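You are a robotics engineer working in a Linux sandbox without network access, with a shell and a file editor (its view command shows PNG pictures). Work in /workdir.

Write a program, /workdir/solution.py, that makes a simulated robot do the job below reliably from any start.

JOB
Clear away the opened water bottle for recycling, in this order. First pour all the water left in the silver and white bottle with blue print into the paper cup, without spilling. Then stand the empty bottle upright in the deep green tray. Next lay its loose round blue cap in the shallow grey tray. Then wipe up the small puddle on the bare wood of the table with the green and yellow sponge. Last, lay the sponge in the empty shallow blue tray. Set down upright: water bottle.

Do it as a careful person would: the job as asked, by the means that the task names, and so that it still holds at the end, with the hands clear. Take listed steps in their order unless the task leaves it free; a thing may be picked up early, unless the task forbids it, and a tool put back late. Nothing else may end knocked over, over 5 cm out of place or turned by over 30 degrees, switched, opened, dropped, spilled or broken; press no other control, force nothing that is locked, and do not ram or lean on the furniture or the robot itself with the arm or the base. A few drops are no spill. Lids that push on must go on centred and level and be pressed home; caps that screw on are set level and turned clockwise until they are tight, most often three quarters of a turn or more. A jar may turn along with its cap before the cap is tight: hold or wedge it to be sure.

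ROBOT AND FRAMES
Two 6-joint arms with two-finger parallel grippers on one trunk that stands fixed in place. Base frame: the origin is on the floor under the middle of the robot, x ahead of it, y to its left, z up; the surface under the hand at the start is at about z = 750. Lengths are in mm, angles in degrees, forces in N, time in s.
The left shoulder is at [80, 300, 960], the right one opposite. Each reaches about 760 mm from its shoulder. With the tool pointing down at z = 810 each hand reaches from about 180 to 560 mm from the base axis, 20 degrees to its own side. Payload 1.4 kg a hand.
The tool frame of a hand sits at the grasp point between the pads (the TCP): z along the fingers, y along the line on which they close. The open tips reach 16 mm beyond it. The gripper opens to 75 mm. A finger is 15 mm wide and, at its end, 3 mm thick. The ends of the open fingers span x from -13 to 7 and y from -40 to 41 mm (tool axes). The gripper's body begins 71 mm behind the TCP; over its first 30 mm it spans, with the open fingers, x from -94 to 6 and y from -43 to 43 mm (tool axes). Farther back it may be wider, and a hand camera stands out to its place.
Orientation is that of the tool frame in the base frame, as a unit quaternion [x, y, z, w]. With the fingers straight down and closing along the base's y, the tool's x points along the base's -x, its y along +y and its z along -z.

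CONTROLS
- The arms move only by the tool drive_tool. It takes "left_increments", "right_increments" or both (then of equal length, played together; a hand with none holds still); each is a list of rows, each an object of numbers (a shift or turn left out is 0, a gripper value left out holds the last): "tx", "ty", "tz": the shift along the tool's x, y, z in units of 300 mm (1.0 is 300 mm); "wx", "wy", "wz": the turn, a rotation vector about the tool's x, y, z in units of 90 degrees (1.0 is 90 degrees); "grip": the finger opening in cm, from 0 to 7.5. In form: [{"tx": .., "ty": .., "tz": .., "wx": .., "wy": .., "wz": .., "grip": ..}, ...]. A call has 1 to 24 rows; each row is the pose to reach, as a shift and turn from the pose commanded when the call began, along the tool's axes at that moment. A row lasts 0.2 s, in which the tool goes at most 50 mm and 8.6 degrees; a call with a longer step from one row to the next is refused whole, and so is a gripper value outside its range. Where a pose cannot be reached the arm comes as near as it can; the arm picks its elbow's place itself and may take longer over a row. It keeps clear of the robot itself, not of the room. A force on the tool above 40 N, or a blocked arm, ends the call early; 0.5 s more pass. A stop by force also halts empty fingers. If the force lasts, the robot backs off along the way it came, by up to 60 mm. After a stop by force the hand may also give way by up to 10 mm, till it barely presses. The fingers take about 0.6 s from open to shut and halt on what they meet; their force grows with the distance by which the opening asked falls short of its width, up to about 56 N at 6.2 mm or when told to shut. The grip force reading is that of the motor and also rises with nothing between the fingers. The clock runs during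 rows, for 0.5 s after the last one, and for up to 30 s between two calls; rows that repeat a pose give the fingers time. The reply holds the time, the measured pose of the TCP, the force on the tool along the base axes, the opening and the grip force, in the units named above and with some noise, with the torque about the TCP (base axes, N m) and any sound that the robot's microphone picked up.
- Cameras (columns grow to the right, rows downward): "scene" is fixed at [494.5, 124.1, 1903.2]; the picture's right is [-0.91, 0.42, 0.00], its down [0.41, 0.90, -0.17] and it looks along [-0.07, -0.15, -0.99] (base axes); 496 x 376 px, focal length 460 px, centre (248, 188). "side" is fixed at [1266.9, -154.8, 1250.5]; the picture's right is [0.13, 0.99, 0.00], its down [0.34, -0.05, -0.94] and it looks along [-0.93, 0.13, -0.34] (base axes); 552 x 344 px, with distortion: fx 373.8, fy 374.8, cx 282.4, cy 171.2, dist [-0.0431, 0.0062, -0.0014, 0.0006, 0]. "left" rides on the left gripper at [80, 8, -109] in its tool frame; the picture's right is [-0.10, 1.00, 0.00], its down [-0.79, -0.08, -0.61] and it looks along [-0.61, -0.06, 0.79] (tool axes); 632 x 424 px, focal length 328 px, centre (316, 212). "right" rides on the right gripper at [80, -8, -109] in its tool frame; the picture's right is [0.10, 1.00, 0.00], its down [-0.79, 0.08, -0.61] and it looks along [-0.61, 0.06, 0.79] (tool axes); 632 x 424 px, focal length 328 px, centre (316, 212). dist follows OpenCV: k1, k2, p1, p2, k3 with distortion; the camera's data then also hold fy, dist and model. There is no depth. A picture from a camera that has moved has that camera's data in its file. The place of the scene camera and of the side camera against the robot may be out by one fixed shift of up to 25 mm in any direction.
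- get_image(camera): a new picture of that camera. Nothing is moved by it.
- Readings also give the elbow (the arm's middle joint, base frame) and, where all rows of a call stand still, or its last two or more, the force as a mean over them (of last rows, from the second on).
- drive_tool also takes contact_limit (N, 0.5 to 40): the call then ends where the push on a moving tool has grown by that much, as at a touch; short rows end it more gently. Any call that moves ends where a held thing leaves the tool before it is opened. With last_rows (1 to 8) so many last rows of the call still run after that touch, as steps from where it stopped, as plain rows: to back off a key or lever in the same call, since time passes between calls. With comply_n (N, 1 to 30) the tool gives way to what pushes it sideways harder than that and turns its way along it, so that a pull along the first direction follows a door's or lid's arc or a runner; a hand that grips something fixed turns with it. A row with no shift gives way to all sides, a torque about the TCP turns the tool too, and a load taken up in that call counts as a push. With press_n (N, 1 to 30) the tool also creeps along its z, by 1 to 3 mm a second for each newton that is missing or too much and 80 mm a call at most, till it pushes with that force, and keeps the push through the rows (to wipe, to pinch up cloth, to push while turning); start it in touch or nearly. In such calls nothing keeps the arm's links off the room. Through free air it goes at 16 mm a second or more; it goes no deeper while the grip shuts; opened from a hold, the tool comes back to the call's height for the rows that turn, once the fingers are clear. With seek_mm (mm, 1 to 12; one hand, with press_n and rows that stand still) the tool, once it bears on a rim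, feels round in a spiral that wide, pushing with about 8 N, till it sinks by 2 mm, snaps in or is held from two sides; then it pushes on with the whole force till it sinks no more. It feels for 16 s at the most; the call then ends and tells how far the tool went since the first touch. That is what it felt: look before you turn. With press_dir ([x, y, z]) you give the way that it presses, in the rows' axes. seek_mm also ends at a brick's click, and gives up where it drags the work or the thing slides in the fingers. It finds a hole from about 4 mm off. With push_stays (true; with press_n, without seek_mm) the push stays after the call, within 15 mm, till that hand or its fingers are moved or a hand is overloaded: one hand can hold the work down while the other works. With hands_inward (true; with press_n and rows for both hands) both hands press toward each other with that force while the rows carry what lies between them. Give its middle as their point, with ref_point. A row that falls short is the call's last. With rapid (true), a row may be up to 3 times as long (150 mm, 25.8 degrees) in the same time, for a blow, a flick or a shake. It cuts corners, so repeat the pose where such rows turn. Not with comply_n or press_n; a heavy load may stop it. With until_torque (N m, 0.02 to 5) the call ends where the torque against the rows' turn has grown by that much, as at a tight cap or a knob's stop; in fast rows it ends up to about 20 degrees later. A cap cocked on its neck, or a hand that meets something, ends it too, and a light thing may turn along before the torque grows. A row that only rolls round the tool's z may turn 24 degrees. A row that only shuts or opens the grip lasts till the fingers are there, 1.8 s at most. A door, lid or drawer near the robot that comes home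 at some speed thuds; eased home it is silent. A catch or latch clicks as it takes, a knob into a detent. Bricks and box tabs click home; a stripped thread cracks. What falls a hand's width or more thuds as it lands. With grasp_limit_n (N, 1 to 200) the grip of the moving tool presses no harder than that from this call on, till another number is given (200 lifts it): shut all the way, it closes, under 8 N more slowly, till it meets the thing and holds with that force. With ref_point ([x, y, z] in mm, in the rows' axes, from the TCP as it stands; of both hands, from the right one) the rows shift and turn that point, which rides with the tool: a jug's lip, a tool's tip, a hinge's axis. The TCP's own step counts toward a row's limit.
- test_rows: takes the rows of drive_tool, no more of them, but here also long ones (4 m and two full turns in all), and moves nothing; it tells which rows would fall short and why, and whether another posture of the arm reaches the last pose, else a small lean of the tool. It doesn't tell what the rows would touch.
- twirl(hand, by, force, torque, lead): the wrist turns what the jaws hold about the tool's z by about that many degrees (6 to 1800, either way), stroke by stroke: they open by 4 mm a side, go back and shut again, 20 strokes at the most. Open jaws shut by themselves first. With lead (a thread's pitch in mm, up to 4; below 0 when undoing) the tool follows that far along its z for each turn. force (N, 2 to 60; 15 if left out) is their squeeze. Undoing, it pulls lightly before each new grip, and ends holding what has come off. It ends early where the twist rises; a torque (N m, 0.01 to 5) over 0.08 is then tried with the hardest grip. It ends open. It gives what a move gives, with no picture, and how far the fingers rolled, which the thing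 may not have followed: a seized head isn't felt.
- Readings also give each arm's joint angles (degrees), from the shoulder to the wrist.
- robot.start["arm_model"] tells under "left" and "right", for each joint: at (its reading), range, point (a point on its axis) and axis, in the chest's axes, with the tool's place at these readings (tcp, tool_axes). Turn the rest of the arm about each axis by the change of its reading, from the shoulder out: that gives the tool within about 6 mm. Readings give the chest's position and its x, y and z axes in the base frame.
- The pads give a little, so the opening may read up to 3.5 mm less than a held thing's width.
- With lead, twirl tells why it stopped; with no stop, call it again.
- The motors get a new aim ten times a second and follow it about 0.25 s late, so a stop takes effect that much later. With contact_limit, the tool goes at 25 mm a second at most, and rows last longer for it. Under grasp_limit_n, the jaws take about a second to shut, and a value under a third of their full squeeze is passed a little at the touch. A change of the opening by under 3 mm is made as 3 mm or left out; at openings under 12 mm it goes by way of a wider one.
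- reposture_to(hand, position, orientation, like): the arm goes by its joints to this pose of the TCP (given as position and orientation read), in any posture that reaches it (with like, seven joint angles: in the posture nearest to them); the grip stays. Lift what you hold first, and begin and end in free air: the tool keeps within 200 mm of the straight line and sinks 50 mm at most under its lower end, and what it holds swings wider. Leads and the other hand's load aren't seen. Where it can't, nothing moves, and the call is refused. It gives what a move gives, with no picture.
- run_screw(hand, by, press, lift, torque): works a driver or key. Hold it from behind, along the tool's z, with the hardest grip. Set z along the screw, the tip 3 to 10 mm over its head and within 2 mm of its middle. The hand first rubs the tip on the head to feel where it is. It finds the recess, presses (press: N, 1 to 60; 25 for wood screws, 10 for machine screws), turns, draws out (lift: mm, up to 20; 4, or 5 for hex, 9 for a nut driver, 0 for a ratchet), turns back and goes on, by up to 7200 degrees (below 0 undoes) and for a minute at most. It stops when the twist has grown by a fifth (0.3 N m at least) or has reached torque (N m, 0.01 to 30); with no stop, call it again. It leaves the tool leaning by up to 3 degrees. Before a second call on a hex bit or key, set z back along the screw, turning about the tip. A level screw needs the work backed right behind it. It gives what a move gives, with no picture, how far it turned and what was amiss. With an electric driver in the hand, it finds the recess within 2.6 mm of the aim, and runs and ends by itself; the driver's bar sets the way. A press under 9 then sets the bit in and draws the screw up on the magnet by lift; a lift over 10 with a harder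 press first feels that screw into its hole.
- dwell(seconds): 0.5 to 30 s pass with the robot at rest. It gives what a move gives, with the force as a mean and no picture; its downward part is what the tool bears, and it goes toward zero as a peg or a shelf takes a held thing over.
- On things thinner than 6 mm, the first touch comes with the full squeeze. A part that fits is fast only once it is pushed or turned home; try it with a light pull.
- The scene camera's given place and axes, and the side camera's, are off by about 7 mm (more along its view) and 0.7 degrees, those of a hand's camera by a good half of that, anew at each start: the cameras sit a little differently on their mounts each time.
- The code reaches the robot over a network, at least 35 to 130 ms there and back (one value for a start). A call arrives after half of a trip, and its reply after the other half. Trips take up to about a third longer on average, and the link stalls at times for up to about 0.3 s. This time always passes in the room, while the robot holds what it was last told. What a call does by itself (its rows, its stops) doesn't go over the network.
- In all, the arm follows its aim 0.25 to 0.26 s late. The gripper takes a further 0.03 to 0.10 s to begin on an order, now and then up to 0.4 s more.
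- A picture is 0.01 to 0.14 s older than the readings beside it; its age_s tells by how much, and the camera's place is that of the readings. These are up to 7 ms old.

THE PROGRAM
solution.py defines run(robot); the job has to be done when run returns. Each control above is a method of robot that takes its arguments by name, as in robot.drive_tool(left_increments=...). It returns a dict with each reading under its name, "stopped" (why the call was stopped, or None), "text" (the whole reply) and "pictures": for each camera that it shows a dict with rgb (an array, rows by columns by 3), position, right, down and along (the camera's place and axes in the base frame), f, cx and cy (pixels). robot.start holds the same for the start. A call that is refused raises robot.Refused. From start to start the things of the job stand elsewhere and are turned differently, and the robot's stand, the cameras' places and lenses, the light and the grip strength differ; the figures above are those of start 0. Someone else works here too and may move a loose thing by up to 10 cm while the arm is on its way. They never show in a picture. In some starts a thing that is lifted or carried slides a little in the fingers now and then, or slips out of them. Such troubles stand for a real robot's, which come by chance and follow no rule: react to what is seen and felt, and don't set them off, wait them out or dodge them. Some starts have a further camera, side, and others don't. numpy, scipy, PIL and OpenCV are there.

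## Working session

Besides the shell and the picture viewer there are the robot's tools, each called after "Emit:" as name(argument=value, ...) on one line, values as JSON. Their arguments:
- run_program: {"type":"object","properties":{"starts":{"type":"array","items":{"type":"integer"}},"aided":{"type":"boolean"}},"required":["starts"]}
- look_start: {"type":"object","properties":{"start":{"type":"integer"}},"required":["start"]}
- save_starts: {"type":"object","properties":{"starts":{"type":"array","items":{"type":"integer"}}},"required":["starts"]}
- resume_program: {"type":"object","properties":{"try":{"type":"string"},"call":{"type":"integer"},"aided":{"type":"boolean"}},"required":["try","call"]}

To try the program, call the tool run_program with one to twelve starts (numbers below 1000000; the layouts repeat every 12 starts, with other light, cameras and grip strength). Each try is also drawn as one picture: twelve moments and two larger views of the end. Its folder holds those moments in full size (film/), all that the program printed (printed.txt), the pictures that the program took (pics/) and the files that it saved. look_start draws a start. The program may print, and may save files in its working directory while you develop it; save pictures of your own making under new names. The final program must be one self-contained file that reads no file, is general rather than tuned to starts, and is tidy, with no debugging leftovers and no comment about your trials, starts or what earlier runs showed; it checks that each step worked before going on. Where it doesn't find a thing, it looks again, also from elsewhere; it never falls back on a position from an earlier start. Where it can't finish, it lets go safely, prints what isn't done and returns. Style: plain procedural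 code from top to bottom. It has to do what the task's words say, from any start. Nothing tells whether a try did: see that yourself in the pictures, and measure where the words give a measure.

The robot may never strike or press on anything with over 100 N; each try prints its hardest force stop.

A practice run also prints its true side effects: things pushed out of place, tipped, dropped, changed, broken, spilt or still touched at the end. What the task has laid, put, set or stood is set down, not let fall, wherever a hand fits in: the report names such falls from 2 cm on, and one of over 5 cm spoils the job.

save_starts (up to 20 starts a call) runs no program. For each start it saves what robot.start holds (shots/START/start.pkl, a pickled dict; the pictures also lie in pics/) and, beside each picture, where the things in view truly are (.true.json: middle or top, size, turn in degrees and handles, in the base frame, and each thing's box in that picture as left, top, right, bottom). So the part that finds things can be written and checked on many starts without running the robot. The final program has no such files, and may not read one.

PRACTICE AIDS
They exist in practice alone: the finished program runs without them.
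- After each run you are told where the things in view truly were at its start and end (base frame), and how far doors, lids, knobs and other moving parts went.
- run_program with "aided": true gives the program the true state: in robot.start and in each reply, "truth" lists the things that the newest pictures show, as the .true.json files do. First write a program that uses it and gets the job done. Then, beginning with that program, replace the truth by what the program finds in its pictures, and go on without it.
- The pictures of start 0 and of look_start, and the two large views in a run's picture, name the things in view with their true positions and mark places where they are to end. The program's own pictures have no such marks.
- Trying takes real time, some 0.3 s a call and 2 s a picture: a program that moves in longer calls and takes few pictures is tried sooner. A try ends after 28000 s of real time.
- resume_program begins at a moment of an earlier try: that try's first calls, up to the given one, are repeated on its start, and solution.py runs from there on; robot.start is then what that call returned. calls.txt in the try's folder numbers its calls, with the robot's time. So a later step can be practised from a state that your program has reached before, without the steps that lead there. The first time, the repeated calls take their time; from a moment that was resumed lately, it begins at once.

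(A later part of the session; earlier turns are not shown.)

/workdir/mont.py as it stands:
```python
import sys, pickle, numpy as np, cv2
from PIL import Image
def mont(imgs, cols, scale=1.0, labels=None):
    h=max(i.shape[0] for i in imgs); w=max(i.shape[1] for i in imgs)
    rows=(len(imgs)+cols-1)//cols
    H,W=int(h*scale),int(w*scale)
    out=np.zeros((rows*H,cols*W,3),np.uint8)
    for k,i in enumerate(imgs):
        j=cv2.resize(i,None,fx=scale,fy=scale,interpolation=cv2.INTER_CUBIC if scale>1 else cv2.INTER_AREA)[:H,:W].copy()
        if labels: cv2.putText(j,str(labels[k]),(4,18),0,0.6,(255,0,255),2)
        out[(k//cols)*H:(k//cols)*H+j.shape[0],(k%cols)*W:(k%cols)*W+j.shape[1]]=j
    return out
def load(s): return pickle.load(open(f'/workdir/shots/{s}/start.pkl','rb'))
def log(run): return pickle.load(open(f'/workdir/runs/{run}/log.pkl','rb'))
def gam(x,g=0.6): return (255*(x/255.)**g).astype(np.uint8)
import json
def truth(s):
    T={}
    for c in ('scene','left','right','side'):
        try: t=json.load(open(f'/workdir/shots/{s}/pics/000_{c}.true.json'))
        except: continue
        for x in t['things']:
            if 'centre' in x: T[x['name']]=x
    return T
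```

```bash
cd /workdir && cat dev/p2_vision.py
```

```text
# ---------------------------------------------------------------- seeing

def project(view, points):
    local = (points - view['at']) @ view['axes']
    return local[..., :2] / np.maximum(local[..., 2:], 1) * view['f'] + view['centre']


def sample(image, pixels):
    flat = pixels.reshape(-1, pixels.shape[-2], 2).astype(np.float32)
    values = cv2.remap(image, flat[..., 0], flat[..., 1], cv2.INTER_LINEAR)
    return values.reshape(pixels.shape[:-1] + image.shape[2:])


def in_sight(view, points):
    return sample(view['clear'], project(view, points)) > 0.99


def without(view, points, radius):
    """The view with the convex hull of these balls blotted out."""
    depth = (points - view['at']) @ view['axes'][:, 2]
    ahead = depth > radius + 12
    if not ahead.any():
        return view
    size = (radius * view['f'] / np.maximum(depth, 1) + 2)[ahead, None, None]
    ring = project(view, points[ahead])[:, None] + size * shell([(0, 1, 1, 1)])[::3, :2]
    clear = view['clear'].copy()
    cv2.fillConvexPoly(clear, cv2.convexHull(np.clip(ring, -9000, 9000).reshape(-1, 2).astype(np.int32)), 0)
    return {**view, 'clear': clear}


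def camera_axes(picture):
    return Rotation.from_matrix(np.array([picture[k] for k in ('right', 'down', 'along')]).T).as_matrix()


def snap(camera):
    """A new picture with the readings that go with it."""
    return camera, S['robot'].get_image(camera=camera)['pictures'][camera], S['readings']


def grain_of(gx, gy, faint):
    """The direction of edges as a doubled angle, of nearly unit length unless they are faint."""
    power = (gx * gx + gy * gy).sum(axis=2) + faint
    return np.dstack([(gx * gx - gy * gy).sum(axis=2) / power, 2 * (gx * gy).sum(axis=2) / power])


def bare_view(picture, at, axes):
    return {'at': at, 'axes': axes, 'f': picture['f'], 'centre': np.array([picture['cx'], picture['cy']]) - 0.5,
            'clear': np.pad(np.ones(np.array(picture['rgb'].shape[:2]) - 4, np.float32), 2)}


def make_view(shot):
    """A picture with its camera's pose, the robot blotted out and the wood's colour as unit."""
    camera, picture, readings = shot
    latest, S['readings'] = S['readings'], readings
    if camera == 'scene':
        at, axes, pivot = picture['position'], camera_axes(picture), picture['position']
    else:
        (at, axes), pivot = chain(pose(camera), S['mount'][camera]), carry(pose(camera), WRIST)
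    view = {**bare_view(picture, at, axes), 'camera': camera, 'pivot': pivot}
    for hand in SIDE:
        margin = 1.5 if hand == camera else 14
        for part in hand_parts(hand):
            view = without(view, carry(pose(hand), part[:, :3]), part[:, 3] + margin)
        for part in arm_parts(hand, pose(hand)) if hand != camera else []:
            view = without(view, part[:, :3], part[:, 3] + margin)
    S['readings'] = latest

    rgb = cv2.GaussianBlur(picture['rgb'].astype(np.float32), (0, 0), 0.7)
    table = grid(np.arange(340, 590, 5), np.arange(-550, 550, 5), 0)
    seen = sample(rgb, project(view, table))[in_sight(view, table)]
    if len(seen) > 300:
        level = seen.min(axis=1)
        S['wood'][camera] = np.median(seen[level >= 0.8 * np.percentile(level, 85)], axis=0)
    view['image'] = image = (rgb / S['wood'].get(camera, 200)).astype(np.float32)
    view['down'], view['across'] = gy, gx = np.gradient(image - 0.7 * cv2.GaussianBlur(image, (0, 0), 3), axis=(0, 1))
    view['grain'] = cv2.GaussianBlur(grain_of(gx, gy, 0.0006), (0, 0), 0.8)
    return view


def find_mount(hand, shots):
    """Where the camera sits on the hand: the shift that lays the fingers' outline on theirs."""
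    _, picture, readings = shots[-1]
    position = np.array(readings[hand + '_position'])
    tool = Rotation.from_quat(readings[hand + '_orientation']).as_matrix()
    view = bare_view(picture, (picture['position'] - position) @ tool, tool.T @ camera_axes(picture))
    corners = np.array([FINGER_OUTLINE, FINGER_OUTLINE[::-1] * [1, -1, 1]])
    points = np.linspace(corners[:, :-1], corners[:, 1:], 6)[1:-1]
    edge = np.diff(project(view, corners), axis=1)
    normals = np.broadcast_to(edge[..., ::-1] * [-1, 1] / np.linalg.norm(edge, axis=2, keepdims=True),
                              points.shape[:-1] + (2,)).reshape(-1, 2)
    grey = np.sqrt(np.mean([shot[1]['rgb'].mean(axis=2) for shot in shots], axis=0)).astype(np.float32)
    for step, count, blur in ((1.2, 14, 2.5), (0.3, 8, 1.0)):
        slope = np.dstack(np.gradient(cv2.GaussianBlur(grey, (0, 0), blur))[::-1])
        shifts = step * np.mgrid[(slice(-count, count + 1),) * 3].reshape(3, -1).T
        outward = (sample(slope, project(view, points.reshape(-1, 3) - shifts[:, None])) * normals).sum(axis=2)
        view['at'] = view['at'] + shifts[np.tanh(outward * blur).sum(axis=1).argmax()]
    S['mount'][hand] = view['at'], view['axes']


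def likeness(pixels, name):
    light = pixels.mean(axis=-1) + 0.01
    tints = np.stack([light, (pixels[..., 2] - pixels[..., 0]) / light,
                      1.5 * (pixels[..., 1] + 0.01 - light) / light], axis=-1)
    mean, spread = COLOUR[name]
    return 1 / (1 + (((tints - mean) / spread) ** 4).sum(axis=-1))


def candidates(view, name, area):
    """The likeliest places of a thing, from its cuts matched on the picture laid flat at their heights."""
    cuts = CUTS[name]
    half = int((max(np.hypot(a - r, b - r) + r for _, a, b, r in cuts) + 12) / CELL)
    xs, ys = [np.arange(low - half * CELL, high + half * CELL, CELL) for low, high in area]
    layers = []
    for height, *_ in cuts:
        plane = grid(xs, ys, height)
        flat = sample(view['image'], project(view, plane))
        gx, gy = np.gradient(cv2.GaussianBlur(flat, (0, 0), 1.0), axis=(0, 1))
        layer = np.dstack([grain_of(gx, gy, 0.001), likeness(flat, 'label' if name == 'bottle' and height < 150 else name)])
        clear = cv2.erode(in_sight(view, plane).astype(np.float32), np.ones((3, 3)))
        layers.append((layer * clear[..., None]).astype(np.float32))
    x, y = np.mgrid[-half:half + 1, -half:half + 1] * CELL
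    yaws, scores = np.arange(0, symmetry(name) or 1, 10.0), []
    for yaw in np.radians(yaws):
        score = 0
        for layer, cut in zip(layers, cuts):
            d = rim_distance(np.cos(yaw) * x + np.sin(yaw) * y, np.cos(yaw) * y - np.sin(yaw) * x, *cut[1:])
            nx, ny = np.gradient(d / CELL)
            band, inner, outer = [k / k.sum() for k in (np.exp(-(d / 2.5) ** 2), d < -2, abs(d - 7) < 4)]
            top = cut is cuts[-1]
            band *= 0.4 * top + 0.6 / len(cuts)
            tint = {'bottle': inner * (0.25 if top else 0.07),
                    'cup': inner * 0.4 * top}.get(name, (0.5 * inner - 0.3 * outer) * top)
            kernel = np.dstack([band * (nx * nx - ny * ny), band * 2 * nx * ny, tint])
            score = score + cv2.matchTemplate(layer, kernel.astype(np.float32), cv2.TM_CCORR)
        scores.append(score)
    turn, score, found = np.argmax(scores, axis=0), np.max(scores, axis=0), []
    for _ in range(4):
        i, j = np.unravel_index(score.argmax(), score.shape)
        found.append(np.array([xs[i + half], ys[j + half], yaws[turn[i, j]]]))
        score[max(i - 12, 0):i + 13, max(j - 12, 0):j + 13] = -1
    return found


def distance_to(view, name, place):
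    return np.linalg.norm(frame_at(place, 0, CUTS[name][-1][0])[0] - view['at'])


def edges_of(name, above):
    """A thing's edges: cuts they go round, heights they span, colour that brightens outward, rim width."""
    cuts = CUTS[name]
    top, length, width, corner = cuts[-1]
    if name == 'bottle':
        collar, neck = cuts[-3][0], cuts[-2][0]
        edges = [(cuts[-2:], (neck + 1, top - above), ANY, 0), (cuts[:-1], (0, collar - 1), ANY, 0),
                 (cuts[-3:-1], (collar + (not above), neck - 1), ANY, 0)]
        return edges + [([(top, 15.6, 15.6, 15.6)], (0, top), RED, 0)] * int(above)
    if name == 'cup':
        return [(cuts[-1:], (0, top), ANY, 0), (cuts, (0, top - 1), ANY, 0)]
    if 'tray' in name:
        return [([(top, length - WALL, width - WALL, corner - WALL)], (0, top), RED, WALL), (cuts, (0, 1), RED, 0)]
    if name == 'sponge':
        return [(cuts, (0, top), BLUE, 0), ([(SPONGE_SEAM, *cuts[-2][1:]), cuts[-1]], (0, SPONGE_SEAM), RED, 0)]
    return [(cuts, (0, top), RED, 0)]


def outline(view, name, frame):
    """Edge points in sight as rows (x, y, z, normal in the picture, colour, rim in pixels), and their share."""
    rows, above = [np.zeros((0, 7))], ((view['at'] - frame[0]) @ frame[1])[2] > CUTS[name][-1][0] + 15
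    for cuts, (low, high), colour, rim in edges_of(name, above):
        points = shell(cuts)
        points = points[(carry(frame, points) - view['at']) @ view['axes'][:, 2] > 25]
        if len(points) < 20:
            continue
        pixels = project(view, carry(frame, points))
        hull = cv2.convexHull(pixels.astype(np.float32), returnPoints=False)[:, 0]
        hull = np.r_[hull, hull[0]]
        sides = np.diff(pixels[hull], axis=0)
        run = np.r_[0, np.cumsum(np.linalg.norm(sides, axis=1) + 1e-6)]
        marks = np.linspace(0, run[-1], int(np.clip(run[-1] / 3, 40, 120)), endpoint=False)
        normals = (sides[:, ::-1] * [1, -1] / np.diff(run)[:, None])[np.searchsorted(run, marks, 'right') - 1]
        points = np.stack([np.interp(marks, run, points[hull, k]) for k in range(3)], axis=1)
        beyond = project(view, carry(frame, points * [1 + rim / cuts[0][1], 1 + rim / cuts[0][2], 1]))
        widths = ((beyond - project(view, carry(frame, points))) * normals).sum(axis=1)
        real = (points[:, 2] > low - 0.1) & (points[:, 2] < high + 0.1)
        rows.append(np.c_[points, normals, np.full(len(marks), colour), widths][real])
    rows = np.vstack(rows)
    if len(rows) == 0:
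        return rows, 0.0
    points, tray = carry(frame, rows[:, :3]), tray_under(name, frame[0])
    seen = in_sight(view, points)
    if tray:
        sunk, sight = np.maximum(TABLE + CUTS[tray][-1][0] + 2 - points[:, 2:], 0), view['at'] - points
        seen &= (sunk[:, 0] == 0) | (beyond_rim(tray, points + sight * sunk / np.maximum(sight[:, 2:], 1)) < -3)
    return rows[seen], seen.mean()


def slopes(view, frame, rows, offsets):
    """The picture's slope across and along an outline, at these pixel offsets from it."""
    normals = rows[:, None, 3:5]
    pixels = project(view, carry(frame, rows[:, :3]))[:, None] + offsets[..., None] * normals
    gx, gy = sample(view['across'], pixels), sample(view['down'], pixels)
    return gx * normals[..., :1] + gy * normals[..., 1:], gy * normals[..., :1] - gx * normals[..., 1:]


def match(view, frame, rows, reach):
    """For each edge point, the best edge within reach: (points, normals, where it lies, trust, span)."""
    points = carry(frame, rows[:, :3])
    span = max(reach * view['f'] / np.linalg.norm(points.mean(axis=0) - view['at']), reach / 2 + 1)
    offsets = np.linspace(-span, span, 41)
    gains = []
    for colours, extra in ((rows[:, 5], 0), (np.full(len(rows), ANY), rows[:, 6:])):
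        across, along = slopes(view, frame, rows, offsets + extra)
        plain = (np.linalg.norm(across, axis=2) - np.linalg.norm(along, axis=2)) / 1.7
        gain = np.dstack([across - abs(along), plain])[np.arange(len(rows)), :, colours.astype(int)]
        gains.append(np.sqrt(np.maximum(gain, 0)))
    gain = gains[0] + gains[1] * (rows[:, 6:] > 0)
    pick = np.argmax(gain * np.exp(-0.6 * (offsets / span) ** 2), axis=1)
    trust = np.minimum(gain[np.arange(len(pick)), pick] / 0.15, 1) ** 2 * min(0.5, 40 / len(pick))
    return rows[:, :3], rows[:, 3:5], (project(view, points) * rows[:, 3:5]).sum(axis=1) + offsets[pick], trust, span


def solve(x, spread, state, matches, loose=()):
    """A step towards the x for which state(x), a view and the things' frames, meets the matches."""
    def misfit(x):
        view, frames = state(x)
        return np.concatenate([(project(view, carry(frame, points)) * normals).sum(axis=1) - target
                               for frame, (points, normals, target, *_) in zip(frames, matches)])

    gap = misfit(x)
    effect = np.stack([(misfit(x + step) - gap) * 100 for step in np.eye(len(x)) / 100], axis=1)
    trust = np.concatenate([m[3] for m in matches])
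    span = np.concatenate([np.full(len(m[3]), m[4]) for m in matches])
    step, belief = np.zeros(len(x)), np.array(spread) ** -2.0
    for soft in (20, 1.2, 0.7, 0.4, 0.3, 0.3):
        weight = trust / (1 + ((gap + effect @ step) / (soft * span)) ** 2) ** 2
        for i in loose:
            belief[i:i + 2] = spread[i] ** -2.0 / (1 + (np.hypot(*(x + step)[i:i + 2]) / (60 * soft)) ** 2) ** 2
        step = -np.linalg.solve(effect.T @ (effect * weight[:, None]) + np.diag(belief),
                                effect.T @ (weight * gap) + belief * x)
    return x + step


def nudged(view, x):
    """The view after a shift of its hand, and a turn about the wrist."""
    turn = spin(x[3:6])
    return {**view, 'at': view['pivot'] + turn @ (view['at'] - view['pivot']) + x[:3], 'axes': turn @ view['axes']}


def refine(view, name, place, rise, reaches):
    """Fit a thing's place, with the camera's height and tilt, to the edges round it."""
    def state(x):
        return nudged(view, np.r_[0, 0, x[:3], 0]), [frame_of(name, place + x[3:])]

    play, tilt = S['doubt'][view['camera']]
    x, spread = np.r_[rise, np.zeros(5)], [play, tilt, tilt, 20, 20, 20 if symmetry(name) else 0.001]
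    for reach in (*reaches, 1.2, 1.2):
        now, (frame,) = state(x)
        rows, share = outline(now, name, frame)
        if len(rows) < 12:
            return []
        pairs = match(now, frame, rows, reach)
        x = solve(x, spread, state, [pairs])
    now, (frame,) = state(x)
    quality = evidence(now, name, frame, rows) - 0.01 * ((x[:3] / spread[:3]) ** 2).sum()
    return [{'view': now, 'place': place + x[3:], 'match': pairs, 'quality': quality, 'share': share,
             'score': quality * share ** 0.25}]


def fits_near(view, name, place):
    """Fits of a thing from a place, and from the likeliest shifts that an arm's play can explain."""
    fits = refine(view, name, place, 0, (7, 4, 2))
    rows = outline(view, name, frame_of(name, place))[0][::2]
    if view['camera'] == 'scene' or len(rows) < 8:
        return fits
    steps = np.mgrid[-11:12, -11:12, -8:9].reshape(3, -1).T
    shifts = steps * max(distance_to(view, name, place) / 130, 1.3)
    grain = sample(view['grain'], project(view, carry(frame_of(name, place), rows[:, :3]) + shifts[:, None]))
    nx, ny = rows[:, 3:5].T
    score = (grain @ np.diag([1, 2]) * np.c_[nx * nx - ny * ny, nx * ny]).sum(axis=(1, 2))
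    for _ in range(3):
        best = score.argmax()
        fits += refine(view, name, place + shifts[best] * [1, 1, 0], -shifts[best, 2], (2,))
        score[abs(steps - steps[best]).max(axis=1) < 4] = -np.inf
    return fits


def evidence(view, name, frame, rows):
    """How well edges and colour bear a thing out, from 0 to 1."""
    support = []
    for extra in (0, rows[:, 6:]):
        across, along = [(g ** 2).mean(axis=(1, 2)) for g in slopes(view, frame, rows, np.r_[-0.5, 0.5] + extra)]
        support.append(np.mean((across - 2 * along) / (across + 2 * along + 1e-4)))
    height, length, width, _ = CUTS[name][-1]
    top = carry(frame, np.vstack([shell([(height, length * k, width * k, width * k * (length == width))])
                                  for k in (0.3, 0.55, 0.75)]))
    seen = in_sight(view, top) & (view['at'][2] - top[0, 2] > 0.6 * np.linalg.norm(view['at'] - top[0]))
    colour = likeness(sample(view['image'], project(view, top))[seen], name).mean() if seen.sum() > 8 else 0.6
    if name == 'bottle' and tray_under(name, frame[0]):
        colour = 0.6
    return np.mean(support) * min(colour / 0.6, 1) * (1.25 if name == 'bottle' else 1)


def spot(view, name, area):
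    """The best fit of a thing in a view, or None. It is sought in the area if it isn't where it was."""
    fits = fits_near(view, name, S['places'][name]) if name in S['places'] else []
    if area and not any(fit['score'] > 0.58 for fit in fits):
        fits += [fit for start in candidates(view, name, area) for fit in fits_near(view, name, start)
                 if fit['quality'] > 0.5 and fit['share'] > 0.35]
    return max((fit for fit in fits if fit['quality'] > 0.48 and fit['share'] > 0.18),
               key=lambda fit: fit['score'], default=None)


def study(view, wanted=(), everywhere=False):
    """Bring the places of the things in a view, and its hand's error, up to date; returns their names."""
    camera, known = view['camera'], lying()
    names = [name for name in CUTS if name not in S['held'].values() and (name in known or name in wanted)]
    names.sort(key=lambda n: distance_to(view, n, known[n]) + 2000 * ('tray' in n) if n in known else 5000 * (n == 'bottle'))
    fits, rest = {}, view
    for name in names:
        area, fit, place = WORK_AREA, None, known.get(name)
        if name in known and not (everywhere and name in wanted):
            steep = apart(place, view['at']) < 2 * (view['at'][2] - TABLE - CUTS[name][-1][0] / 2)
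            area = [(v - 140, v + 140) for v in place[:2]] if steep else None
        if name in wanted or area and outline(rest, name, frame_of(name, place))[1] > 0.55:
            fit = spot(rest, name, area)
        if fit:
            fits[name], place = fit, fit['place']
        if place is not None:
            seen_by = {**(fit['view'] if fit else view), 'clear': rest['clear']}
            rest = {**rest, 'clear': without(seen_by, carry(frame_of(name, place), shell(CUTS[name])), 0.5)['clear']}
    if not fits:
        return []

    def state(x):
        return nudged(view, x), [frame_of(*pair) for pair in zip(fits, anchors + x[6:].reshape(-1, 3))]

    found = np.array([fit['place'] for fit in fits.values()])
    anchors = np.array([np.r_[known.get(name, place)[:2], place[2]] for name, place in zip(fits, found)])
    spread = np.concatenate([np.repeat(S['doubt'][camera], 3) * [1, 1, 1, 1, 1, 0.7]]
                            + [[5, 5, 20] if name in known and camera != 'scene' else [999, 999, 20] for name in fits])
    x = np.r_[np.zeros(6), (found - anchors).ravel()]
    for _ in range(3):
        x = solve(x, spread, state, [fit['match'] for fit in fits.values()], range(6, len(x), 3))
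    view.update(nudged(view, x))
    if camera != 'scene':
        S['shift'][camera] = S['shift'][camera] + x[:3]
        S['tilt'][camera] = S['tilt'][camera] + x[3:6] @ spin(UP * bearing(camera, view['pivot']))
        S['doubt'][camera] = (6, 0.6)
    for name, place in zip(fits, anchors + x[6:].reshape(-1, 3)):
        if name in known and symmetry(name):
            place[2] -= symmetry(name) * round((place[2] - known[name][2]) / symmetry(name))
        if name in wanted or apart(place, known[name]) > 20 or camera == 'scene' and fits[name]['share'] > 0.6:
            S['places'][name] = place * [1, 1, symmetry(name) > 0]
    return list(fits)


def look(camera, *wanted, everywhere=False):
    return study(make_view(snap(camera)), wanted, everywhere)


def load_view(hand):
    """The hand camera's view in tool axes, with the slopes of its picture from coarse to fine."""
    picture = snap(hand)[1]
    view = bare_view(picture, *S['mount'][hand])
    for part in hand_parts(hand, opening(hand)):
        view = without(view, part[:, :3], part[:, 3] + 3)
    light, view['slopes'] = np.log(picture['rgb'][..., ::2].astype(np.float32) + 12), []
    for blur in (4.0, 2.5, 1.5):
        band = blur * (cv2.GaussianBlur(light, (0, 0), blur) - cv2.GaussianBlur(light, (0, 0), 2 * blur))
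        down, across = np.gradient(band, axis=(0, 1))
        slope = np.dstack([2 * down, across]) * view['clear'][..., None]
        view['slopes'].append(slope / np.sqrt((slope ** 2).sum(axis=2, keepdims=True) + 0.03 ** 2))
    return view


def note_load(hand):
    """Remember edges on the load, away from the pinch, with their places in tool axes."""
    name, view, depths = S['held'][hand], load_view(hand), np.arange(50, 220.0)
    pixels = np.argwhere(np.linalg.norm(view['slopes'][1][::5, ::5], axis=2) > 0.4)[:, ::-1] * 5
    rays = np.c_[(pixels - view['centre']) / view['f'], np.ones(len(pixels))] @ view['axes'].T
    points = view['at'] + rays[:, None] * depths[:, None]
    gaps = gap_to(name, carry(S['hold'][hand], points))
    points = points[np.arange(len(points)), np.argmin(np.maximum(gaps, 0) + depths / 1000, axis=1)]
    keep = (gaps.min(axis=1) < 2.5) & (carry(S['hold'][hand], points)[:, 0] < (-24 if name == 'sponge' else 10))
    if keep.sum() < 30:
        raise RuntimeError(f'the {name} is not seen in the fingers')
    S['marks'][hand] = points[keep], [sample(slope, pixels[keep]) for slope in view['slopes']], S['hold'][hand]


def follow_load(hand):
    """Find how the load sits in the fingers now; returns whether its edges were found again."""
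    view, (points, marks, (position, axes)) = load_view(hand), S['marks'][hand]
    random = np.random.default_rng(0)
    slips = np.mgrid[-36:37:2, 0:1, -12:25:2, 0:1, -18:19:3, 0:1].reshape(6, -1).T.astype(float)
    for level, scatter in ((0, 1.5), (0, 1), (1, 0.8), (1, 0.6), (1, 0.5), (2, 0.4), (2, 0.3), (2, 0)):
        every = 2 - level // 2
        turns = Rotation.from_rotvec(np.radians(slips[:, 3:])).as_matrix()
        pixels = project(view, points[::every] @ turns.transpose(0, 2, 1) + slips[:, None, :3])
        now, then = sample(view['slopes'][level], pixels), marks[level][::every]
        alike = np.einsum('tpk,pk->t', now, then) / np.sqrt((then ** 2).sum() * ((now ** 2).sum(axis=(1, 2)) + 9))
        order = np.argsort(0.01 * ((slips / SLIP[S['held'][hand]]) ** 2).sum(axis=1) - alike)
        best = slips[order[:int(60 * scatter) + 1]]
        slips = np.vstack([best, random.choice(best, 1500) + scatter * random.normal(size=(1500, 6)) * [1, 1, 1, 1.5, 1.5, 1.5]])
    S['alike'] = alike[order[0]]
    if alike[order[0]] < 0.28:
        return False
    axes = axes @ spin(best[0, 3:]).T
    S['hold'][hand] = position - axes @ best[0, :3], axes
    return True


def wet_edges(view, area):
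    """Cells of the table, the slope of sharp faint edges on them, and which of them are bare wood."""
    for name, place in lying().items():
        view = without(view, carry(frame_at(place), shell(CUTS[name])), 5)
    cells = grid(*[np.arange(low, high, CELL) for low, high in area], 0)
    flat = sample(view['image'], project(view, cells))
    bare = cv2.erode((in_sight(view, cells) & (flat.min(axis=2) > 0.55)).astype(np.float32), np.ones((5, 5)))
    red = np.log(np.clip(flat[..., 0], 0.1, 1.08))
    sharp, soft = [cv2.GaussianBlur(red * bare, (0, 0), blur) / (cv2.GaussianBlur(bare, (0, 0), blur) + 1e-4)
                   for blur in (0.9, 3.5)]
    bare = cv2.erode(bare, np.ones((3, 3)))
    return cells[..., :2], (np.dstack(np.gradient(sharp - soft)) * bare[..., None]).astype(np.float32), bare > 0


def wet_points(view, centre):
    """Points on the rim of any water round the centre, and the share of that ground in sight."""
    cells, slope, bare = wet_edges(view, [(v - 70, v + 70) for v in centre])
    away = np.linalg.norm(cells - centre, axis=2)
    rim = (np.linalg.norm(slope, axis=2) > 0.012) & (away < 52)
    _, labels, stats, _ = cv2.connectedComponentsWithStats(rim.astype(np.uint8))
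    return cells[rim & (stats[labels, cv2.CC_STAT_AREA] >= 12)], bare[away < 30].mean()


def spot_puddle(view):
    """The rim of the patch of bare wood that is darker than all round it, or None."""
    cells, slope, _ = wet_edges(view, WORK_AREA)
    slope = slope / np.maximum(np.linalg.norm(slope, axis=2, keepdims=True), 0.015)
    x, y = np.mgrid[-22:23, -22:23] * CELL
    radius = np.hypot(x, y) + 1e-6
    ring = np.dstack([x, y]) / radius[..., None] ** 2 * (abs(radius - 30) < 13)[..., None] * CELL / (2 * np.pi)
    score = cv2.matchTemplate(np.maximum(np.linalg.norm(slope, axis=2, keepdims=True) - 0.5, 0) * 2 * slope,
                              ring.astype(np.float32), cv2.TM_CCORR)
    score = cv2.GaussianBlur(score, (0, 0), 2)
    i, j = np.unravel_index(score.argmax(), score.shape)
    points, _ = wet_points(view, cells[i + 22, j + 22])
    return points if score[i, j] > 1.1 and len(points) > 40 else None
```

```bash
cd /workdir && cat dev/wrap.py build.sh dev/rep.py; cat dev/sim.py; ls runs/008* | head -50
```

```text
# ---- development logging
import pickle as _pk, time as _tm, traceback as _tb
_LOG=[]; _T={}; _N=[0]; _OUT=[]; _EXTRA=True
np.set_printoptions(linewidth=220,suppress=True,precision=1)
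def _p(*a): _OUT.append(' '.join(str(x) for x in a))
_print=print
def print(*a): _p('***',*a); _print('call',_N[0],*[str(x)[:140] for x in a])
def _who():
    return '/'.join(f.name for f in _tb.extract_stack() if f.name in _SHOW)
_SHOW='prepare pour stand_bottle lay_cap wipe lay_sponge fetch find search home_in set_down check_in wipe_over see_water creep travel withdraw park stays check_load put_aside'.split()
class _Robot:
    def __init__(s,r): s.r=r; s.start=r.start; s.Refused=r.Refused
    def __getattr__(s,k):
        def f(**a):
            _N[0]+=1; r=getattr(s.r,k)(**a)
            if r.get('truth'): _T.update({t['name']:{**t,'n':_N[0]} for t in r['truth'] if 'centre' in t})
            if k=='drive_tool':
                h='left' if 'left_increments' in a else 'right'
                x=[l for l in r['text'].split('\n') if any(w in l for w in ('sound','hear','slid','slip'))]
                if r['stopped'] or x: _p('   !',_N[0],h,(r['stopped'] or '')[:170],*x)
            return r
        return f
_snap,_study,_drive,_grip,_run,_wet=snap,study,drive,grip,run,wet_points
def snap(camera,tag=''):
    s=_snap(camera); pic=dict(s[1]); pic['rgb']=cv2.imencode('.png',pic['rgb'])[1]
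    _LOG.append({'n':_N[0],'who':_who()+tag,'camera':camera,'pic':pic,'readings':{k:v for k,v in S['readings'].items() if k not in('pictures','text','truth')},'truth':dict(_T),
      'S':_pk.loads(_pk.dumps({k:v for k,v in S.items() if k not in('robot','readings','marks')}))})
    return s
def study(view,wanted=(),everywhere=False):
    old=dict(S['places']); c=view['camera']; sh=S['shift'].get(c,0)*1
    f=_study(view,wanted,everywhere)
    mv=[f'MOVED {n}{(S["places"][n]-old[n])}' for n in old if n in S['places'] and apart(old[n],S['places'][n])>12]
    _p('  look',len(_LOG)-1,_who(),c,'+'.join(wanted) if len(wanted)<4 else 'all','->',','.join(n[:5] for n in f),'MISS' if set(wanted)-set(f) else '',*(('d',S['shift'][c]-sh,'tilt',S['tilt'][c]) if c!='scene' else ()),*mv)
    return f
def wet_points(view,centre):
    r=_wet(view,centre); _p('  wet',view['camera'],len(r[0]),round(r[1],2),*((r[0].mean(axis=0),np.ptp(r[0],axis=0)) if len(r[0]) else ())); return r
def drive(hand,path,**o):
    try: _drive(hand,path,**o)
    finally:
        p,R=pose(hand); r=S['readings']; _p(' go',_N[0],_who(),hand,len(path),'t',r['time_s'],'at',p,'err',p-path[-1][0],round(np.linalg.norm(turn_between(R,path[-1][1])),1),'F',r[hand+'_wrist_force'],'w',opening(hand),r[hand+'_finger_force'])
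        if _EXTRA and S['held'][hand] and len(path)>4 and 'wipe_over' in _who():
            snap(hand,'+x'); _p('  xpic',len(_LOG)-1)
        if _EXTRA and _who()=='pour' and len(path)>4: snap('right','+x')
def grip(hand,width,force=200):
    _grip(hand,width,force); _p(' grip',_N[0],hand,width,'->',opening(hand),S['readings'][hand+'_finger_force'])
_follow=follow_load
def follow_load(hand):
    r=_follow(hand); H0=S['marks'][hand][2]; H=S['hold'][hand]; _p('  load',len(_LOG)-1,_who(),S['held'][hand],r,round(S['alike'],2),H[0]-H0[0],turn_between(H0[1],H[1])); return r
def run(robot):
    try: _run(_Robot(robot))
    except Exception: _p(_tb.format_exc()); _print(_tb.format_exc()[-600:])
    finally:
        try: snap('scene')
        except Exception: pass
        _pk.dump(_LOG,open('log.pkl','wb')); open('dev.txt','w').write('\n'.join(_OUT))
#!/bin/bash
cd /workdir; cat dev/p1_geometry.py <(echo) dev/p2_vision.py <(echo) dev/p3_steps.py > solution.py; [ "$1" = final ] || cat dev/wrap.py >> solution.py; python3 -m py_compile solution.py; rm -rf __pycache__; wc -l solution.py
from rl import *
import os,re
ims=[];lab=[]
for d in sys.argv[1:]:
    L=load(os.path.basename(d)); txt=open(d+'/dev.txt').read().split('\n'); print('==',d[5:])
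    print('  wet',[' '.join(l.split()[1:4]) for l in txt if l.startswith('  wet')], 'strokes',sum('wipe_over/travel' in l for l in txt))
    last={}; out=[]
    for l in txt:
        m=re.match(r'  load (\d+) (\S+) (\w+) (\w+) (\S+) \[(.*?)\] \[(.*?)\]',l)
        if m:
            v=np.array((m[6]+' '+m[7]).split(),float)
            if abs(v-last.get(m[3],0)).max()>3.5 or m[4]!='True': out.append(f"{m[1]} {m[2]} {m[5]} {v.round().astype(int).tolist()}".replace(', ',',')); last[m[3]]=v
            last['min'+m[3]]=min(last.get('min'+m[3],1),float(m[5]))
    print('  load',out,'min',last.get('minbottle'),last.get('minsponge'))
    for l in txt:
        if 'MOVED' in l or l.startswith('   !') or l.startswith('***') or ('MISS' in l and 'green tray ->' not in l): print('  ',re.sub(r' d \[.*?\] tilt \[.*?\]','',l)[:150])
    pos={}
    for i,l in enumerate(L):
        for n in CUTS:
            if TN[n] in l['truth']:
                t=l['truth'][TN[n]]; c=np.array(t['centre'])
                if n in pos and ('tray' in n or n=='cup' or l['S']['held']=={'left':None,'right':None} and 'check_in' not in l['who'] and l['n']-t['n']<=1 and l['n']-pos[n][1]<12) and np.linalg.norm(c-pos[n][0])>2.5: print('   true move',n,c-pos[n][0],'at',i,l['who'],'since call',pos[n][1],'to',t['n'])
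                pos[n]=c,t['n']
    w=[l for l in L if l['who']=='wipe/see_water']
    if w: ims.append(shot(w[-1])[1]['rgb']); lab.append(d[-3:])
if ims: save(ims,3 if len(ims)<7 else 4,.7 if len(ims)<7 else .6,lab)
"""kinematic dry run with perfect sight"""
import sys,pickle,time
from mont import log
exec(''.join(open(f'/workdir/dev/{f}.py').read() for f in ('p1_geometry','p2_vision','p3_steps')))
import gt,tvis
np.set_printoptions(linewidth=220,suppress=True,precision=1)
import os
if not os.path.exists('/workdir/dev/layouts.pkl'):
    pickle.dump([({n:tvis.tplace(log(f'005_start{s+12}')[-1][4],n) for n in CUTS},log(f'005_start{s+12}')[0][3]) for s in range(12)],open('/workdir/dev/layouts.pkl','wb'))
LAY=pickle.load(open('/workdir/dev/layouts.pkl','rb'))
PUD=[(550,-174),(550,-76),(502,-131),(552,-177),(549,-72),(550,-130),(549,-174),(499,-126),(547,-80),(501,-125),(547,-76),(502,-76)]
class Fake:
    class Refused(Exception): pass
    def __init__(s,r): s.start=s.r=dict(r); s.rows=0; s.gap={}; s.room=99
    def dwell(s,seconds): return s.r
    def drive_tool(s,**a):
        h='left' if 'left_increments' in a else 'right'; r=dict(s.r); p=np.array(r[h+'_position']); R=Rotation.from_quat(r[h+'_orientation']).as_matrix(); q,Q=p,R; path=[]
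        for row in a[h+'_increments']:
            n=p+R@[300*row.get(k,0) for k in('tx','ty','tz')]; N=R@spin([90*row.get(k,0) for k in('wx','wy','wz')])
            if np.linalg.norm(n-q)>50 or np.linalg.norm(turn_between(Q,N))>8.6: raise s.Refused('step')
            q,Q=n,N; s.rows+=1; path.append((q,Q))
            if 'grip' in row: r[h+'_grip_width']=row['grip']*10 or (61.4 if h=='left' else 38.6)
        r[h+'_finger_force']=9; r[h+'_position']=q; r[h+'_orientation']=Rotation.from_matrix(Q).as_quat(); r['stopped']=None; s.r=r
        import traceback; st=[f.name for f in traceback.extract_stack()]; step=st[st.index('attempt')+1] if 'attempt' in st else 'end'
        ign={'lay_cap':('cap','grey tray'),'wipe':('sponge',),'lay_sponge':('blue tray',),'pour':('bottle',),'stand_bottle':('bottle','green tray')}.get(step,()) if 'travel' not in st else ()
        g=free_room(h,path,ign+('table',)).min(); k=step+('T' if 'travel' in st else ''); s.gap[k]=min(s.gap.get(k,99),g); s.room=min(s.room,joint_room(h,path))
        if S['held'][h]=='bottle' and 'travel' in st: s.gap['tilt']=max(s.gap.get('tilt',0),max(np.degrees(np.arccos(min(1,(R@S['hold'][h][1].T)[2,2]))) for p,R in path))
        return r
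def look(c,*w,everywhere=False): return list(S['places'])
def snap(c): return None
def make_view(s): return None
def study(*a): return []
def find_mount(*a): S['places']=S['places'] or {k:v.copy() for k,v in PL.items()}
def note_puddle(c): S['puddle']=shell([(0,36,36,36)])[:,:2]+PU; return True
def wet_points(v,c): return np.zeros((0,2)),1
_wl=strokes_over
def strokes_over(w):
    r=_wl(w); S['cover']=np.max([k[2] for k in r],axis=0).min(); return r
def note_load(h): pass
def follow_load(h): return True
rng=np.random.default_rng(int(sys.argv[2]) if len(sys.argv)>2 else 0)
for s in range(12):
    PL={k:v.astype(float) for k,v in LAY[s][0].items()}; PU=np.array(PUD[s]); note=''
    while sys.argv[1]!='0':
        n=rng.choice(list(CUTS)); a=rng.uniform(0,6.3); p=PL[n]+[*(rng.uniform(40,100)*np.array([np.cos(a),np.sin(a)])),0]; rad=lambda n:np.hypot(*CUTS[n][-1][1:3]) if symmetry(n) else CUTS[n][-2][1]
        if 350<p[0]<620 and all(apart(p,PL[m])>rad(n)+rad(m)+10 for m in CUTS if m!=n) and apart(p,PU)>rad(n)+40: PL[n]=p; note=f'{n}{p[:2]}'; break
    S.clear(); r=Fake(LAY[s][1]); t=time.time(); run(r)
    print(s,note,'rows',r.rows,'room',round(r.room),{k:round(v) for k,v in r.gap.items() if v<25},'cover',round(S.get('cover',0),2),round(time.time()-t))
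runs/008_start30:
calls.txt
dev.txt
film
film.png
log.pkl
pics
printed.txt
solution.py

runs/008_start31:
calls.txt
dev.txt
film
film.png
log.pkl
pics
printed.txt
solution.py

runs/008_start33:
calls.txt
dev.txt
film
film.png
log.pkl
pics
printed.txt
solution.py

runs/008_start34:
calls.txt
dev.txt
film
film.png
log.pkl
pics
printed.txt
solution.py

runs/008_start35:
calls.txt
dev.txt
film
film.png
log.pkl
pics
printed.txt
solution.py
```

```bash
cd /workdir && cat dev/rl.py; grep -n "lay_sponge" runs/008_start33/dev.txt | cut -c1-200; echo; grep -n "wipe_over" runs/008_start38/dev.txt | grep -v xpic | cut -c1-200 | head -40
```

```text
"""replay of logged looks"""
import pickle,sys,glob,gt
from mont import mont,gam,Image
exec(''.join(open(f'/workdir/dev/{f}.py').read() for f in ('p1_geometry','p2_vision','p3_steps')))
np.set_printoptions(linewidth=220,suppress=True,precision=1)
TN={'bottle':'water can','cup':'paper cup','cap':'water can cap','sponge':'sponge','green tray':'green dice tray','grey tray':'grey plate tray','blue tray':'blue card tray'}
def tplace(T,n):
    t=T[TN[n]]; return np.array([*t['centre'][:2],0 if not symmetry(n) else gt.syaw(t) if n=='sponge' else t['yaw']+90 if n=='blue tray' else t['yaw']])
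def load(start):
    L=pickle.load(open(sorted(glob.glob(f'/workdir/runs/{start}/log.pkl' if '_' in str(start) else f'/workdir/runs/*_start{start}/log.pkl'))[-1],'rb'))
    return L
def shot(l):
    S.clear(); S.update(pickle.loads(pickle.dumps(l['S']))); S['readings']=l['readings']; pic=dict(l['pic']); pic['rgb']=cv2.imdecode(pic['rgb'],1)
    S['doubt']={k:(v if np.ndim(v) else np.array([7*v,v*(.5 if v==1 else 1)])) for k,v in S['doubt'].items()}
    return l['camera'],pic,l['readings']
def dots(im,px,k=1,col=(255,0,255)):
    for u in (px+.5)*k-.5: cv2.circle(im,(int(u[0]*16),int(u[1]*16)),10,col,-1,cv2.LINE_AA,4)
def overlay(view,rgb,names,k=1):
    im=cv2.resize(rgb,None,fx=k,fy=k,interpolation=cv2.INTER_CUBIC) if k!=1 else rgb.copy()
    for n in names:
        F=frame_of(n,S['places'][n]) if 'frame_of' in globals() else frame_at(S['places'][n]); rows,sh=outline(view,n,F)
        if len(rows): dots(im,project(view,carry(F,rows[:,:3])),k)
    return im
def save(ims,cols,k=1,lab=None): Image.fromarray(mont(ims,cols,k,lab)).save('/workdir/pics/t.png')
if __name__=='__main__':
    ims=[];lab=[]
    for a in sys.argv[3:]:
        s,ii=a.split(':'); L=load(s)
        for i in ii.split(','): l=L[int(i)]; ims.append(gam(shot(l)[1]['rgb'],.85)); lab.append(f'{s}:{i} '+l['who'][-28:])
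    save(ims,int(sys.argv[1]),float(sys.argv[2]),lab)
299:  load 113 lay_sponge/fetch sponge True 0.45 [-1.9 -0.5  3. ] [1.  1.8 0.4]
300:  look 114 lay_sponge/find scene  -> bottl,cup,cap,green,grey ,blue  
301: go 324 lay_sponge/find/travel right 17 t 392.6 at [ 398.1 -255.2  897.2] err [0.3 1.4 0.8] 0.7 F [0.4, 0.0, 2.3] w 44.9 5.4
302:  look 115 lay_sponge/find right blue tray -> blue   d [ 0.9  2.  -0.7] tilt [ 2.2 -1.1 -0.1]
303: go 326 lay_sponge/travel right 13 t 396.1 at [ 403.2 -382.5  836.2] err [-0.5  0.9 -1.5] 0.3 F [2.3, 1.5, 0.6] w 44.9 5.4
304:  load 116 lay_sponge/check_load sponge True 0.48 [-2.3 -0.6  4.5] [ 1.1 -0.5 -0.3]
305:  look 117 lay_sponge/stays right blue tray -> blue   d [-1.5  1.   1. ] tilt [ 2.4 -1.  -0.1]
306: go 329 lay_sponge/home_in/creep right 1 t 398.6 at [ 403.8 -385.   831.9] err [ 0.8 -0.1  0.1] 0.7 F [0.4, 1.1, 1.5] w 44.9 5.2
307: go 330 lay_sponge/home_in/creep right 1 t 399.3 at [ 403.7 -389.2  825.9] err [-0.9 -0.3 -0.7] 0.3 F [-5.2, -0.9, -0.1] w 44.9 4.8
308: go 331 lay_sponge/home_in/creep right 1 t 400.1 at [ 405.5 -393.   821.7] err [-0.7 -0.1  0.4] 0.3 F [-0.8, 0.9, 0.9] w 44.9 4.8
309:  look 118 lay_sponge/home_in/stays right blue tray -> blue   d [ 0.1 -0.4  0.4] tilt [ 2.5 -1.  -0.1]
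310:  load 119 lay_sponge/check_load sponge True 0.48 [-2.1  0.   4.5] [-0.2 -0.7 -1.2]
311: go 334 lay_sponge/set_down/creep right 1 t 402.4 at [ 408.9 -398.3  818.4] err [ 2.  -0.3  1. ] 0.5 F [-1.1, 0.4, 2.2] w 44.9 5.1
312: go 335 lay_sponge/set_down/creep right 1 t 403.2 at [ 407.9 -404.5  813.3] err [-0.3 -1.5  0.4] 0.5 F [3.7, 1.2, 1.5] w 44.9 4.7
313: go 336 lay_sponge/set_down/creep right 1 t 404.0 at [ 408.9 -408.5  809.3] err [-0.6 -0.7  0.9] 0.6 F [-0.8, 0.5, 2.1] w 44.9 5.4
314: go 337 lay_sponge/set_down/creep right 1 t 404.8 at [ 407.6 -411.9  801.2] err [-3.3  0.8 -2.7] 1.0 F [-3.2, 1.5, 1.5] w 44.9 5.3
315: go 338 lay_sponge/set_down/creep right 1 t 405.6 at [ 413.7 -418.5  800.9] err [ 1.5 -0.9  1.5] 0.2 F [-1.9, 1.2, 1.3] w 44.9 5.3
316: go 339 lay_sponge/set_down/creep right 1 t 406.4 at [ 414.4 -417.3  800.4] err [2.2 0.3 0.9] 0.3 F [3.0, 0.1, 1.5] w 44.9 5.3
317: go 340 lay_sponge/set_down/creep right 1 t 407.2 at [ 411.4 -417.6  797.8] err [-0.9  0.  -1.6] 0.2 F [0.2, 1.1, 0.5] w 44.9 5.2
318: go 341 lay_sponge/set_down/creep right 1 t 407.9 at [ 411.4 -417.6  797.9] err [-0.9  0.  -1.5] 0.2 F [0.1, 0.7, -0.4] w 44.9 5.0
319: go 342 lay_sponge/set_down/creep right 1 t 408.8 at [ 411.8 -417.2  795. ] err [0.1 0.4 0.8] 0.3 F [-5.3, -0.2, 2.4] w 44.9 5.6
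320: go 343 lay_sponge/set_down/creep right 1 t 409.6 at [ 410.1 -416.8  790.1] err [-1.9  0.8 -0.5] 0.7 F [-1.4, -0.1, 1.4] w 44.9 6.2
321: go 344 lay_sponge/set_down/creep right 1 t 410.4 at [ 414.5 -418.6  788.2] err [ 2.2 -1.   1.3] 0.5 F [0.1, -0.7, 0.5] w 44.9 5.9
323: go 346 lay_sponge/set_down/creep right 1 t 412.3 at [ 411.9 -418.5  788.8] err [-2.5 -0.1 -7.1] 0.6 F [3.6, -0.2, -3.1] w 74.8 0.0
324: go 347 lay_sponge/set_down/creep right 2 t 413.3 at [ 410.4 -416.8  801.7] err [-2.9  1.2 -1.5] 0.9 F [3.6, -0.5, -3.6] w 74.8 0.0
325: go 348 lay_sponge/set_down/creep right 1 t 414.1 at [ 413.4 -417.9  810.5] err [ 1.2 -0.3  0.1] 0.3 F [0.4, -0.5, -3.1] w 74.8 0.2
326: go 349 lay_sponge/set_down right 6 t 415.9 at [ 405.7 -385.4  835. ] err [ 2.3 -1.   1.3] 0.3 F [2.7, -0.8, -2.0] w 74.8 0.0
328:  look 120 lay_sponge/check_in right sponge+blue tray -> spong,blue   d [ 0.4 -4.  -4.3] tilt [ 2.4 -0.9 -0.1]

177: go 202 wipe/wipe_over/travel right 9 t 241.1 at [ 505.  -116.6  819.8] err [1.7 1.5 4.3] 0.7 F [0.5, 0.4, 2.2] w 44.5 5.6
179: go 204 wipe/wipe_over/creep right 1 t 241.9 at [ 503.6 -117.1  812.4] err [-1.1 -0.2 -0.3] 0.2 F [0.3, -0.4, 2.2] w 44.5 6.1
180: go 205 wipe/wipe_over/creep right 1 t 242.7 at [ 504.6 -116.7  805.3] err [ 0.3  0.5 -0.3] 0.2 F [-0.3, -0.4, 0.5] w 44.5 5.0
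181: go 206 wipe/wipe_over/creep right 1 t 243.4 at [ 503.7 -117.9  799.6] err [-0.3 -0.4  1. ] 0.1 F [-0.2, 0.7, 1.3] w 44.5 5.7
182: go 207 wipe/wipe_over/creep right 1 t 244.2 at [ 504.  -117.9  790.4] err [ 0.4 -0.1 -1.1] 0.2 F [0.5, 0.1, 2.1] w 44.5 5.2
183: go 208 wipe/wipe_over/creep right 1 t 245.0 at [ 503.3 -118.7  784.8] err [ 0.  -0.6  0.3] 0.1 F [-0.9, -0.6, 2.4] w 44.7 6.0
184: go 209 wipe/wipe_over right 5 t 246.5 at [ 505.5 -117.5  779.5] err [2.2 0.6 9. ] 0.5 F [-2.5, -1.4, 7.2] w 44.7 6.1
186: go 211 wipe/wipe_over right 15 t 250.1 at [ 442.9 -142.7  780.6] err [18.1  9.8  1.1] 4.2 F [3.6, 1.8, 1.1] w 44.7 6.5
188: go 213 wipe/wipe_over right 7 t 252.2 at [ 399.9 -163.3  807.5] err [-22.7 -10.1 -18. ] 5.9 F [0.1, 1.1, -2.2] w 44.5 5.6
190: go 215 wipe/wipe_over/travel right 8 t 254.4 at [ 483.6 -103.   824.8] err [3.1 1.5 9.3] 1.1 F [-7.9, -3.2, -0.2] w 44.5 5.2
192: go 217 wipe/wipe_over/creep right 1 t 255.2 at [ 484.7 -103.1  821.1] err [1.6 0.2 3. ] 0.2 F [-4.9, -1.1, 1.3] w 44.5 5.1
193: go 218 wipe/wipe_over/creep right 1 t 256.0 at [ 482.3 -104.3  812.1] err [-0.3 -0.8  0.8] 0.2 F [1.1, 0.8, 1.5] w 44.5 5.6
194: go 219 wipe/wipe_over/creep right 1 t 256.9 at [ 481.5 -103.8  804.7] err [-0.6 -0.1  0. ] 0.2 F [-2.1, -1.1, 1.7] w 44.5 5.8
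195: go 220 wipe/wipe_over/creep right 1 t 257.6 at [ 481.7 -103.2  797. ] err [ 0.2  0.8 -1. ] 0.2 F [-0.7, 0.0, 0.8] w 44.5 4.8
196: go 221 wipe/wipe_over/creep right 1 t 258.4 at [ 480.8 -104.3  791.5] err [-0.2 -0.1  0.3] 0.4 F [0.7, 0.6, 1.9] w 44.5 5.2
197: go 222 wipe/wipe_over/creep right 1 t 259.1 at [ 480.1 -105.2  784.1] err [-0.4 -0.7 -0.5] 0.4 F [-2.6, -1.2, 1.6] w 44.7 6.5
198: go 223 wipe/wipe_over right 5 t 260.7 at [ 482.6 -103.5  778.2] err [2.1 1.  7.7] 0.4 F [-5.4, -1.8, 6.0] w 44.7 6.5
200: go 225 wipe/wipe_over right 14 t 264.1 at [ 451.7 -154.   779.2] err [16.7 13.9  1. ] 4.5 F [5.1, 2.3, 1.1] w 44.7 6.2
202: go 227 wipe/wipe_over right 7 t 266.1 at [ 412.8 -179.3  808.6] err [-20.1 -10.5 -16.9] 5.5 F [0.7, 1.1, -3.3] w 44.5 5.7
204: go 229 wipe/wipe_over/travel right 15 t 269.8 at [ 506.2 -136.1  829. ] err [ 6.1 -1.8 13.5] 1.2 F [1.2, -0.2, 1.8] w 44.5 5.7
206: go 231 wipe/wipe_over/creep right 1 t 270.6 at [ 505.1 -135.8  819.8] err [-0.1 -0.  -1.8] 0.1 F [1.2, -0.2, 1.6] w 44.5 5.4
207: go 232 wipe/wipe_over/creep right 1 t 271.4 at [ 502.9 -135.8  812.8] err [-1.3 -0.4 -1.4] 0.2 F [-5.0, -3.4, 2.7] w 44.5 5.9
208: go 233 wipe/wipe_over/creep right 1 t 272.2 at [ 503.  -135.9  806.6] err [-0.2 -0.8 -0.2] 0.4 F [4.1, 1.3, 2.2] w 44.5 5.7
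209: go 234 wipe/wipe_over/creep right 1 t 272.9 at [ 504.5 -134.6  802.2] err [2.4 0.3 2.8] 0.5 F [1.7, 0.6, 1.3] w 44.5 5.1
210: go 235 wipe/wipe_over/creep right 1 t 273.7 at [ 500.6 -134.6  789.6] err [-0.4 -0.  -2.4] 0.1 F [0.7, -0.6, 2.1] w 44.5 5.7
211: go 236 wipe/wipe_over/creep right 1 t 274.5 at [ 500.8 -134.1  786. ] err [0.7 0.2 1.5] 0.3 F [-0.3, -0.4, 3.6] w 44.5 5.5
212: go 237 wipe/wipe_over right 6 t 276.2 at [ 502.7 -133.6  779.3] err [2.6 0.6 8.8] 0.8 F [-6.0, -1.8, 6.3] w 44.7 6.5
214: go 239 wipe/wipe_over right 15 t 279.9 at [ 434.2 -139.7  781. ] err [18.6  6.9  1.7] 4.0 F [5.7, 0.2, 0.9] w 44.7 6.4
216: go 241 wipe/wipe_over right 7 t 281.9 at [ 390.8 -156.1  806.7] err [-22.2  -8.9 -18.8] 5.9 F [-0.2, -1.0, -2.9] w 44.5 5.7
218: go 243 wipe/wipe_over/travel right 7 t 283.9 at [494.5 -95.7 824.4] err [0.7 0.4 8.9] 1.1 F [-8.0, -4.3, 0.7] w 44.5 5.7
220: go 245 wipe/wipe_over/creep right 1 t 284.7 at [495.5 -95.3 818.5] err [1.1 0.5 2.1] 0.2 F [-1.4, -0.7, 2.0] w 44.5 5.1
221: go 246 wipe/wipe_over/creep right 1 t 285.5 at [494.9 -94.9 809.1] err [0.7 1.  0.7] 0.3 F [-2.4, -1.4, 2.4] w 44.5 4.7
222: go 247 wipe/wipe_over/creep right 1 t 286.2 at [495.5 -94.8 802. ] err [1.5 1.1 1.5] 0.4 F [0.1, 0.4, 3.0] w 44.5 5.6
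223: go 248 wipe/wipe_over/creep right 1 t 287.0 at [495.  -95.  794.9] err [1.2 1.  2.4] 0.7 F [-0.3, 0.3, 2.7] w 44.5 5.4
224: go 249 wipe/wipe_over/creep right 1 t 287.7 at [493.  -95.5 785.2] err [-0.7  0.6  0.7] 0.1 F [-6.9, -3.9, 3.8] w 44.5 5.4
225: go 250 wipe/wipe_over right 5 t 289.3 at [496.5 -96.1 779.2] err [ 2.8 -0.   8.7] 0.6 F [-7.3, -3.3, 6.6] w 44.7 6.0
227: go 252 wipe/wipe_over right 15 t 292.9 at [ 435.2 -122.5  780.3] err [19.4  8.7  1.1] 4.1 F [4.6, 2.5, 1.4] w 44.7 6.1
229: go 254 wipe/wipe_over right 7 t 294.9 at [ 389.  -143.   806.4] err [-24.1 -11.8 -19.1] 6.5 F [-1.4, -1.5, -2.7] w 44.5 5.8
```

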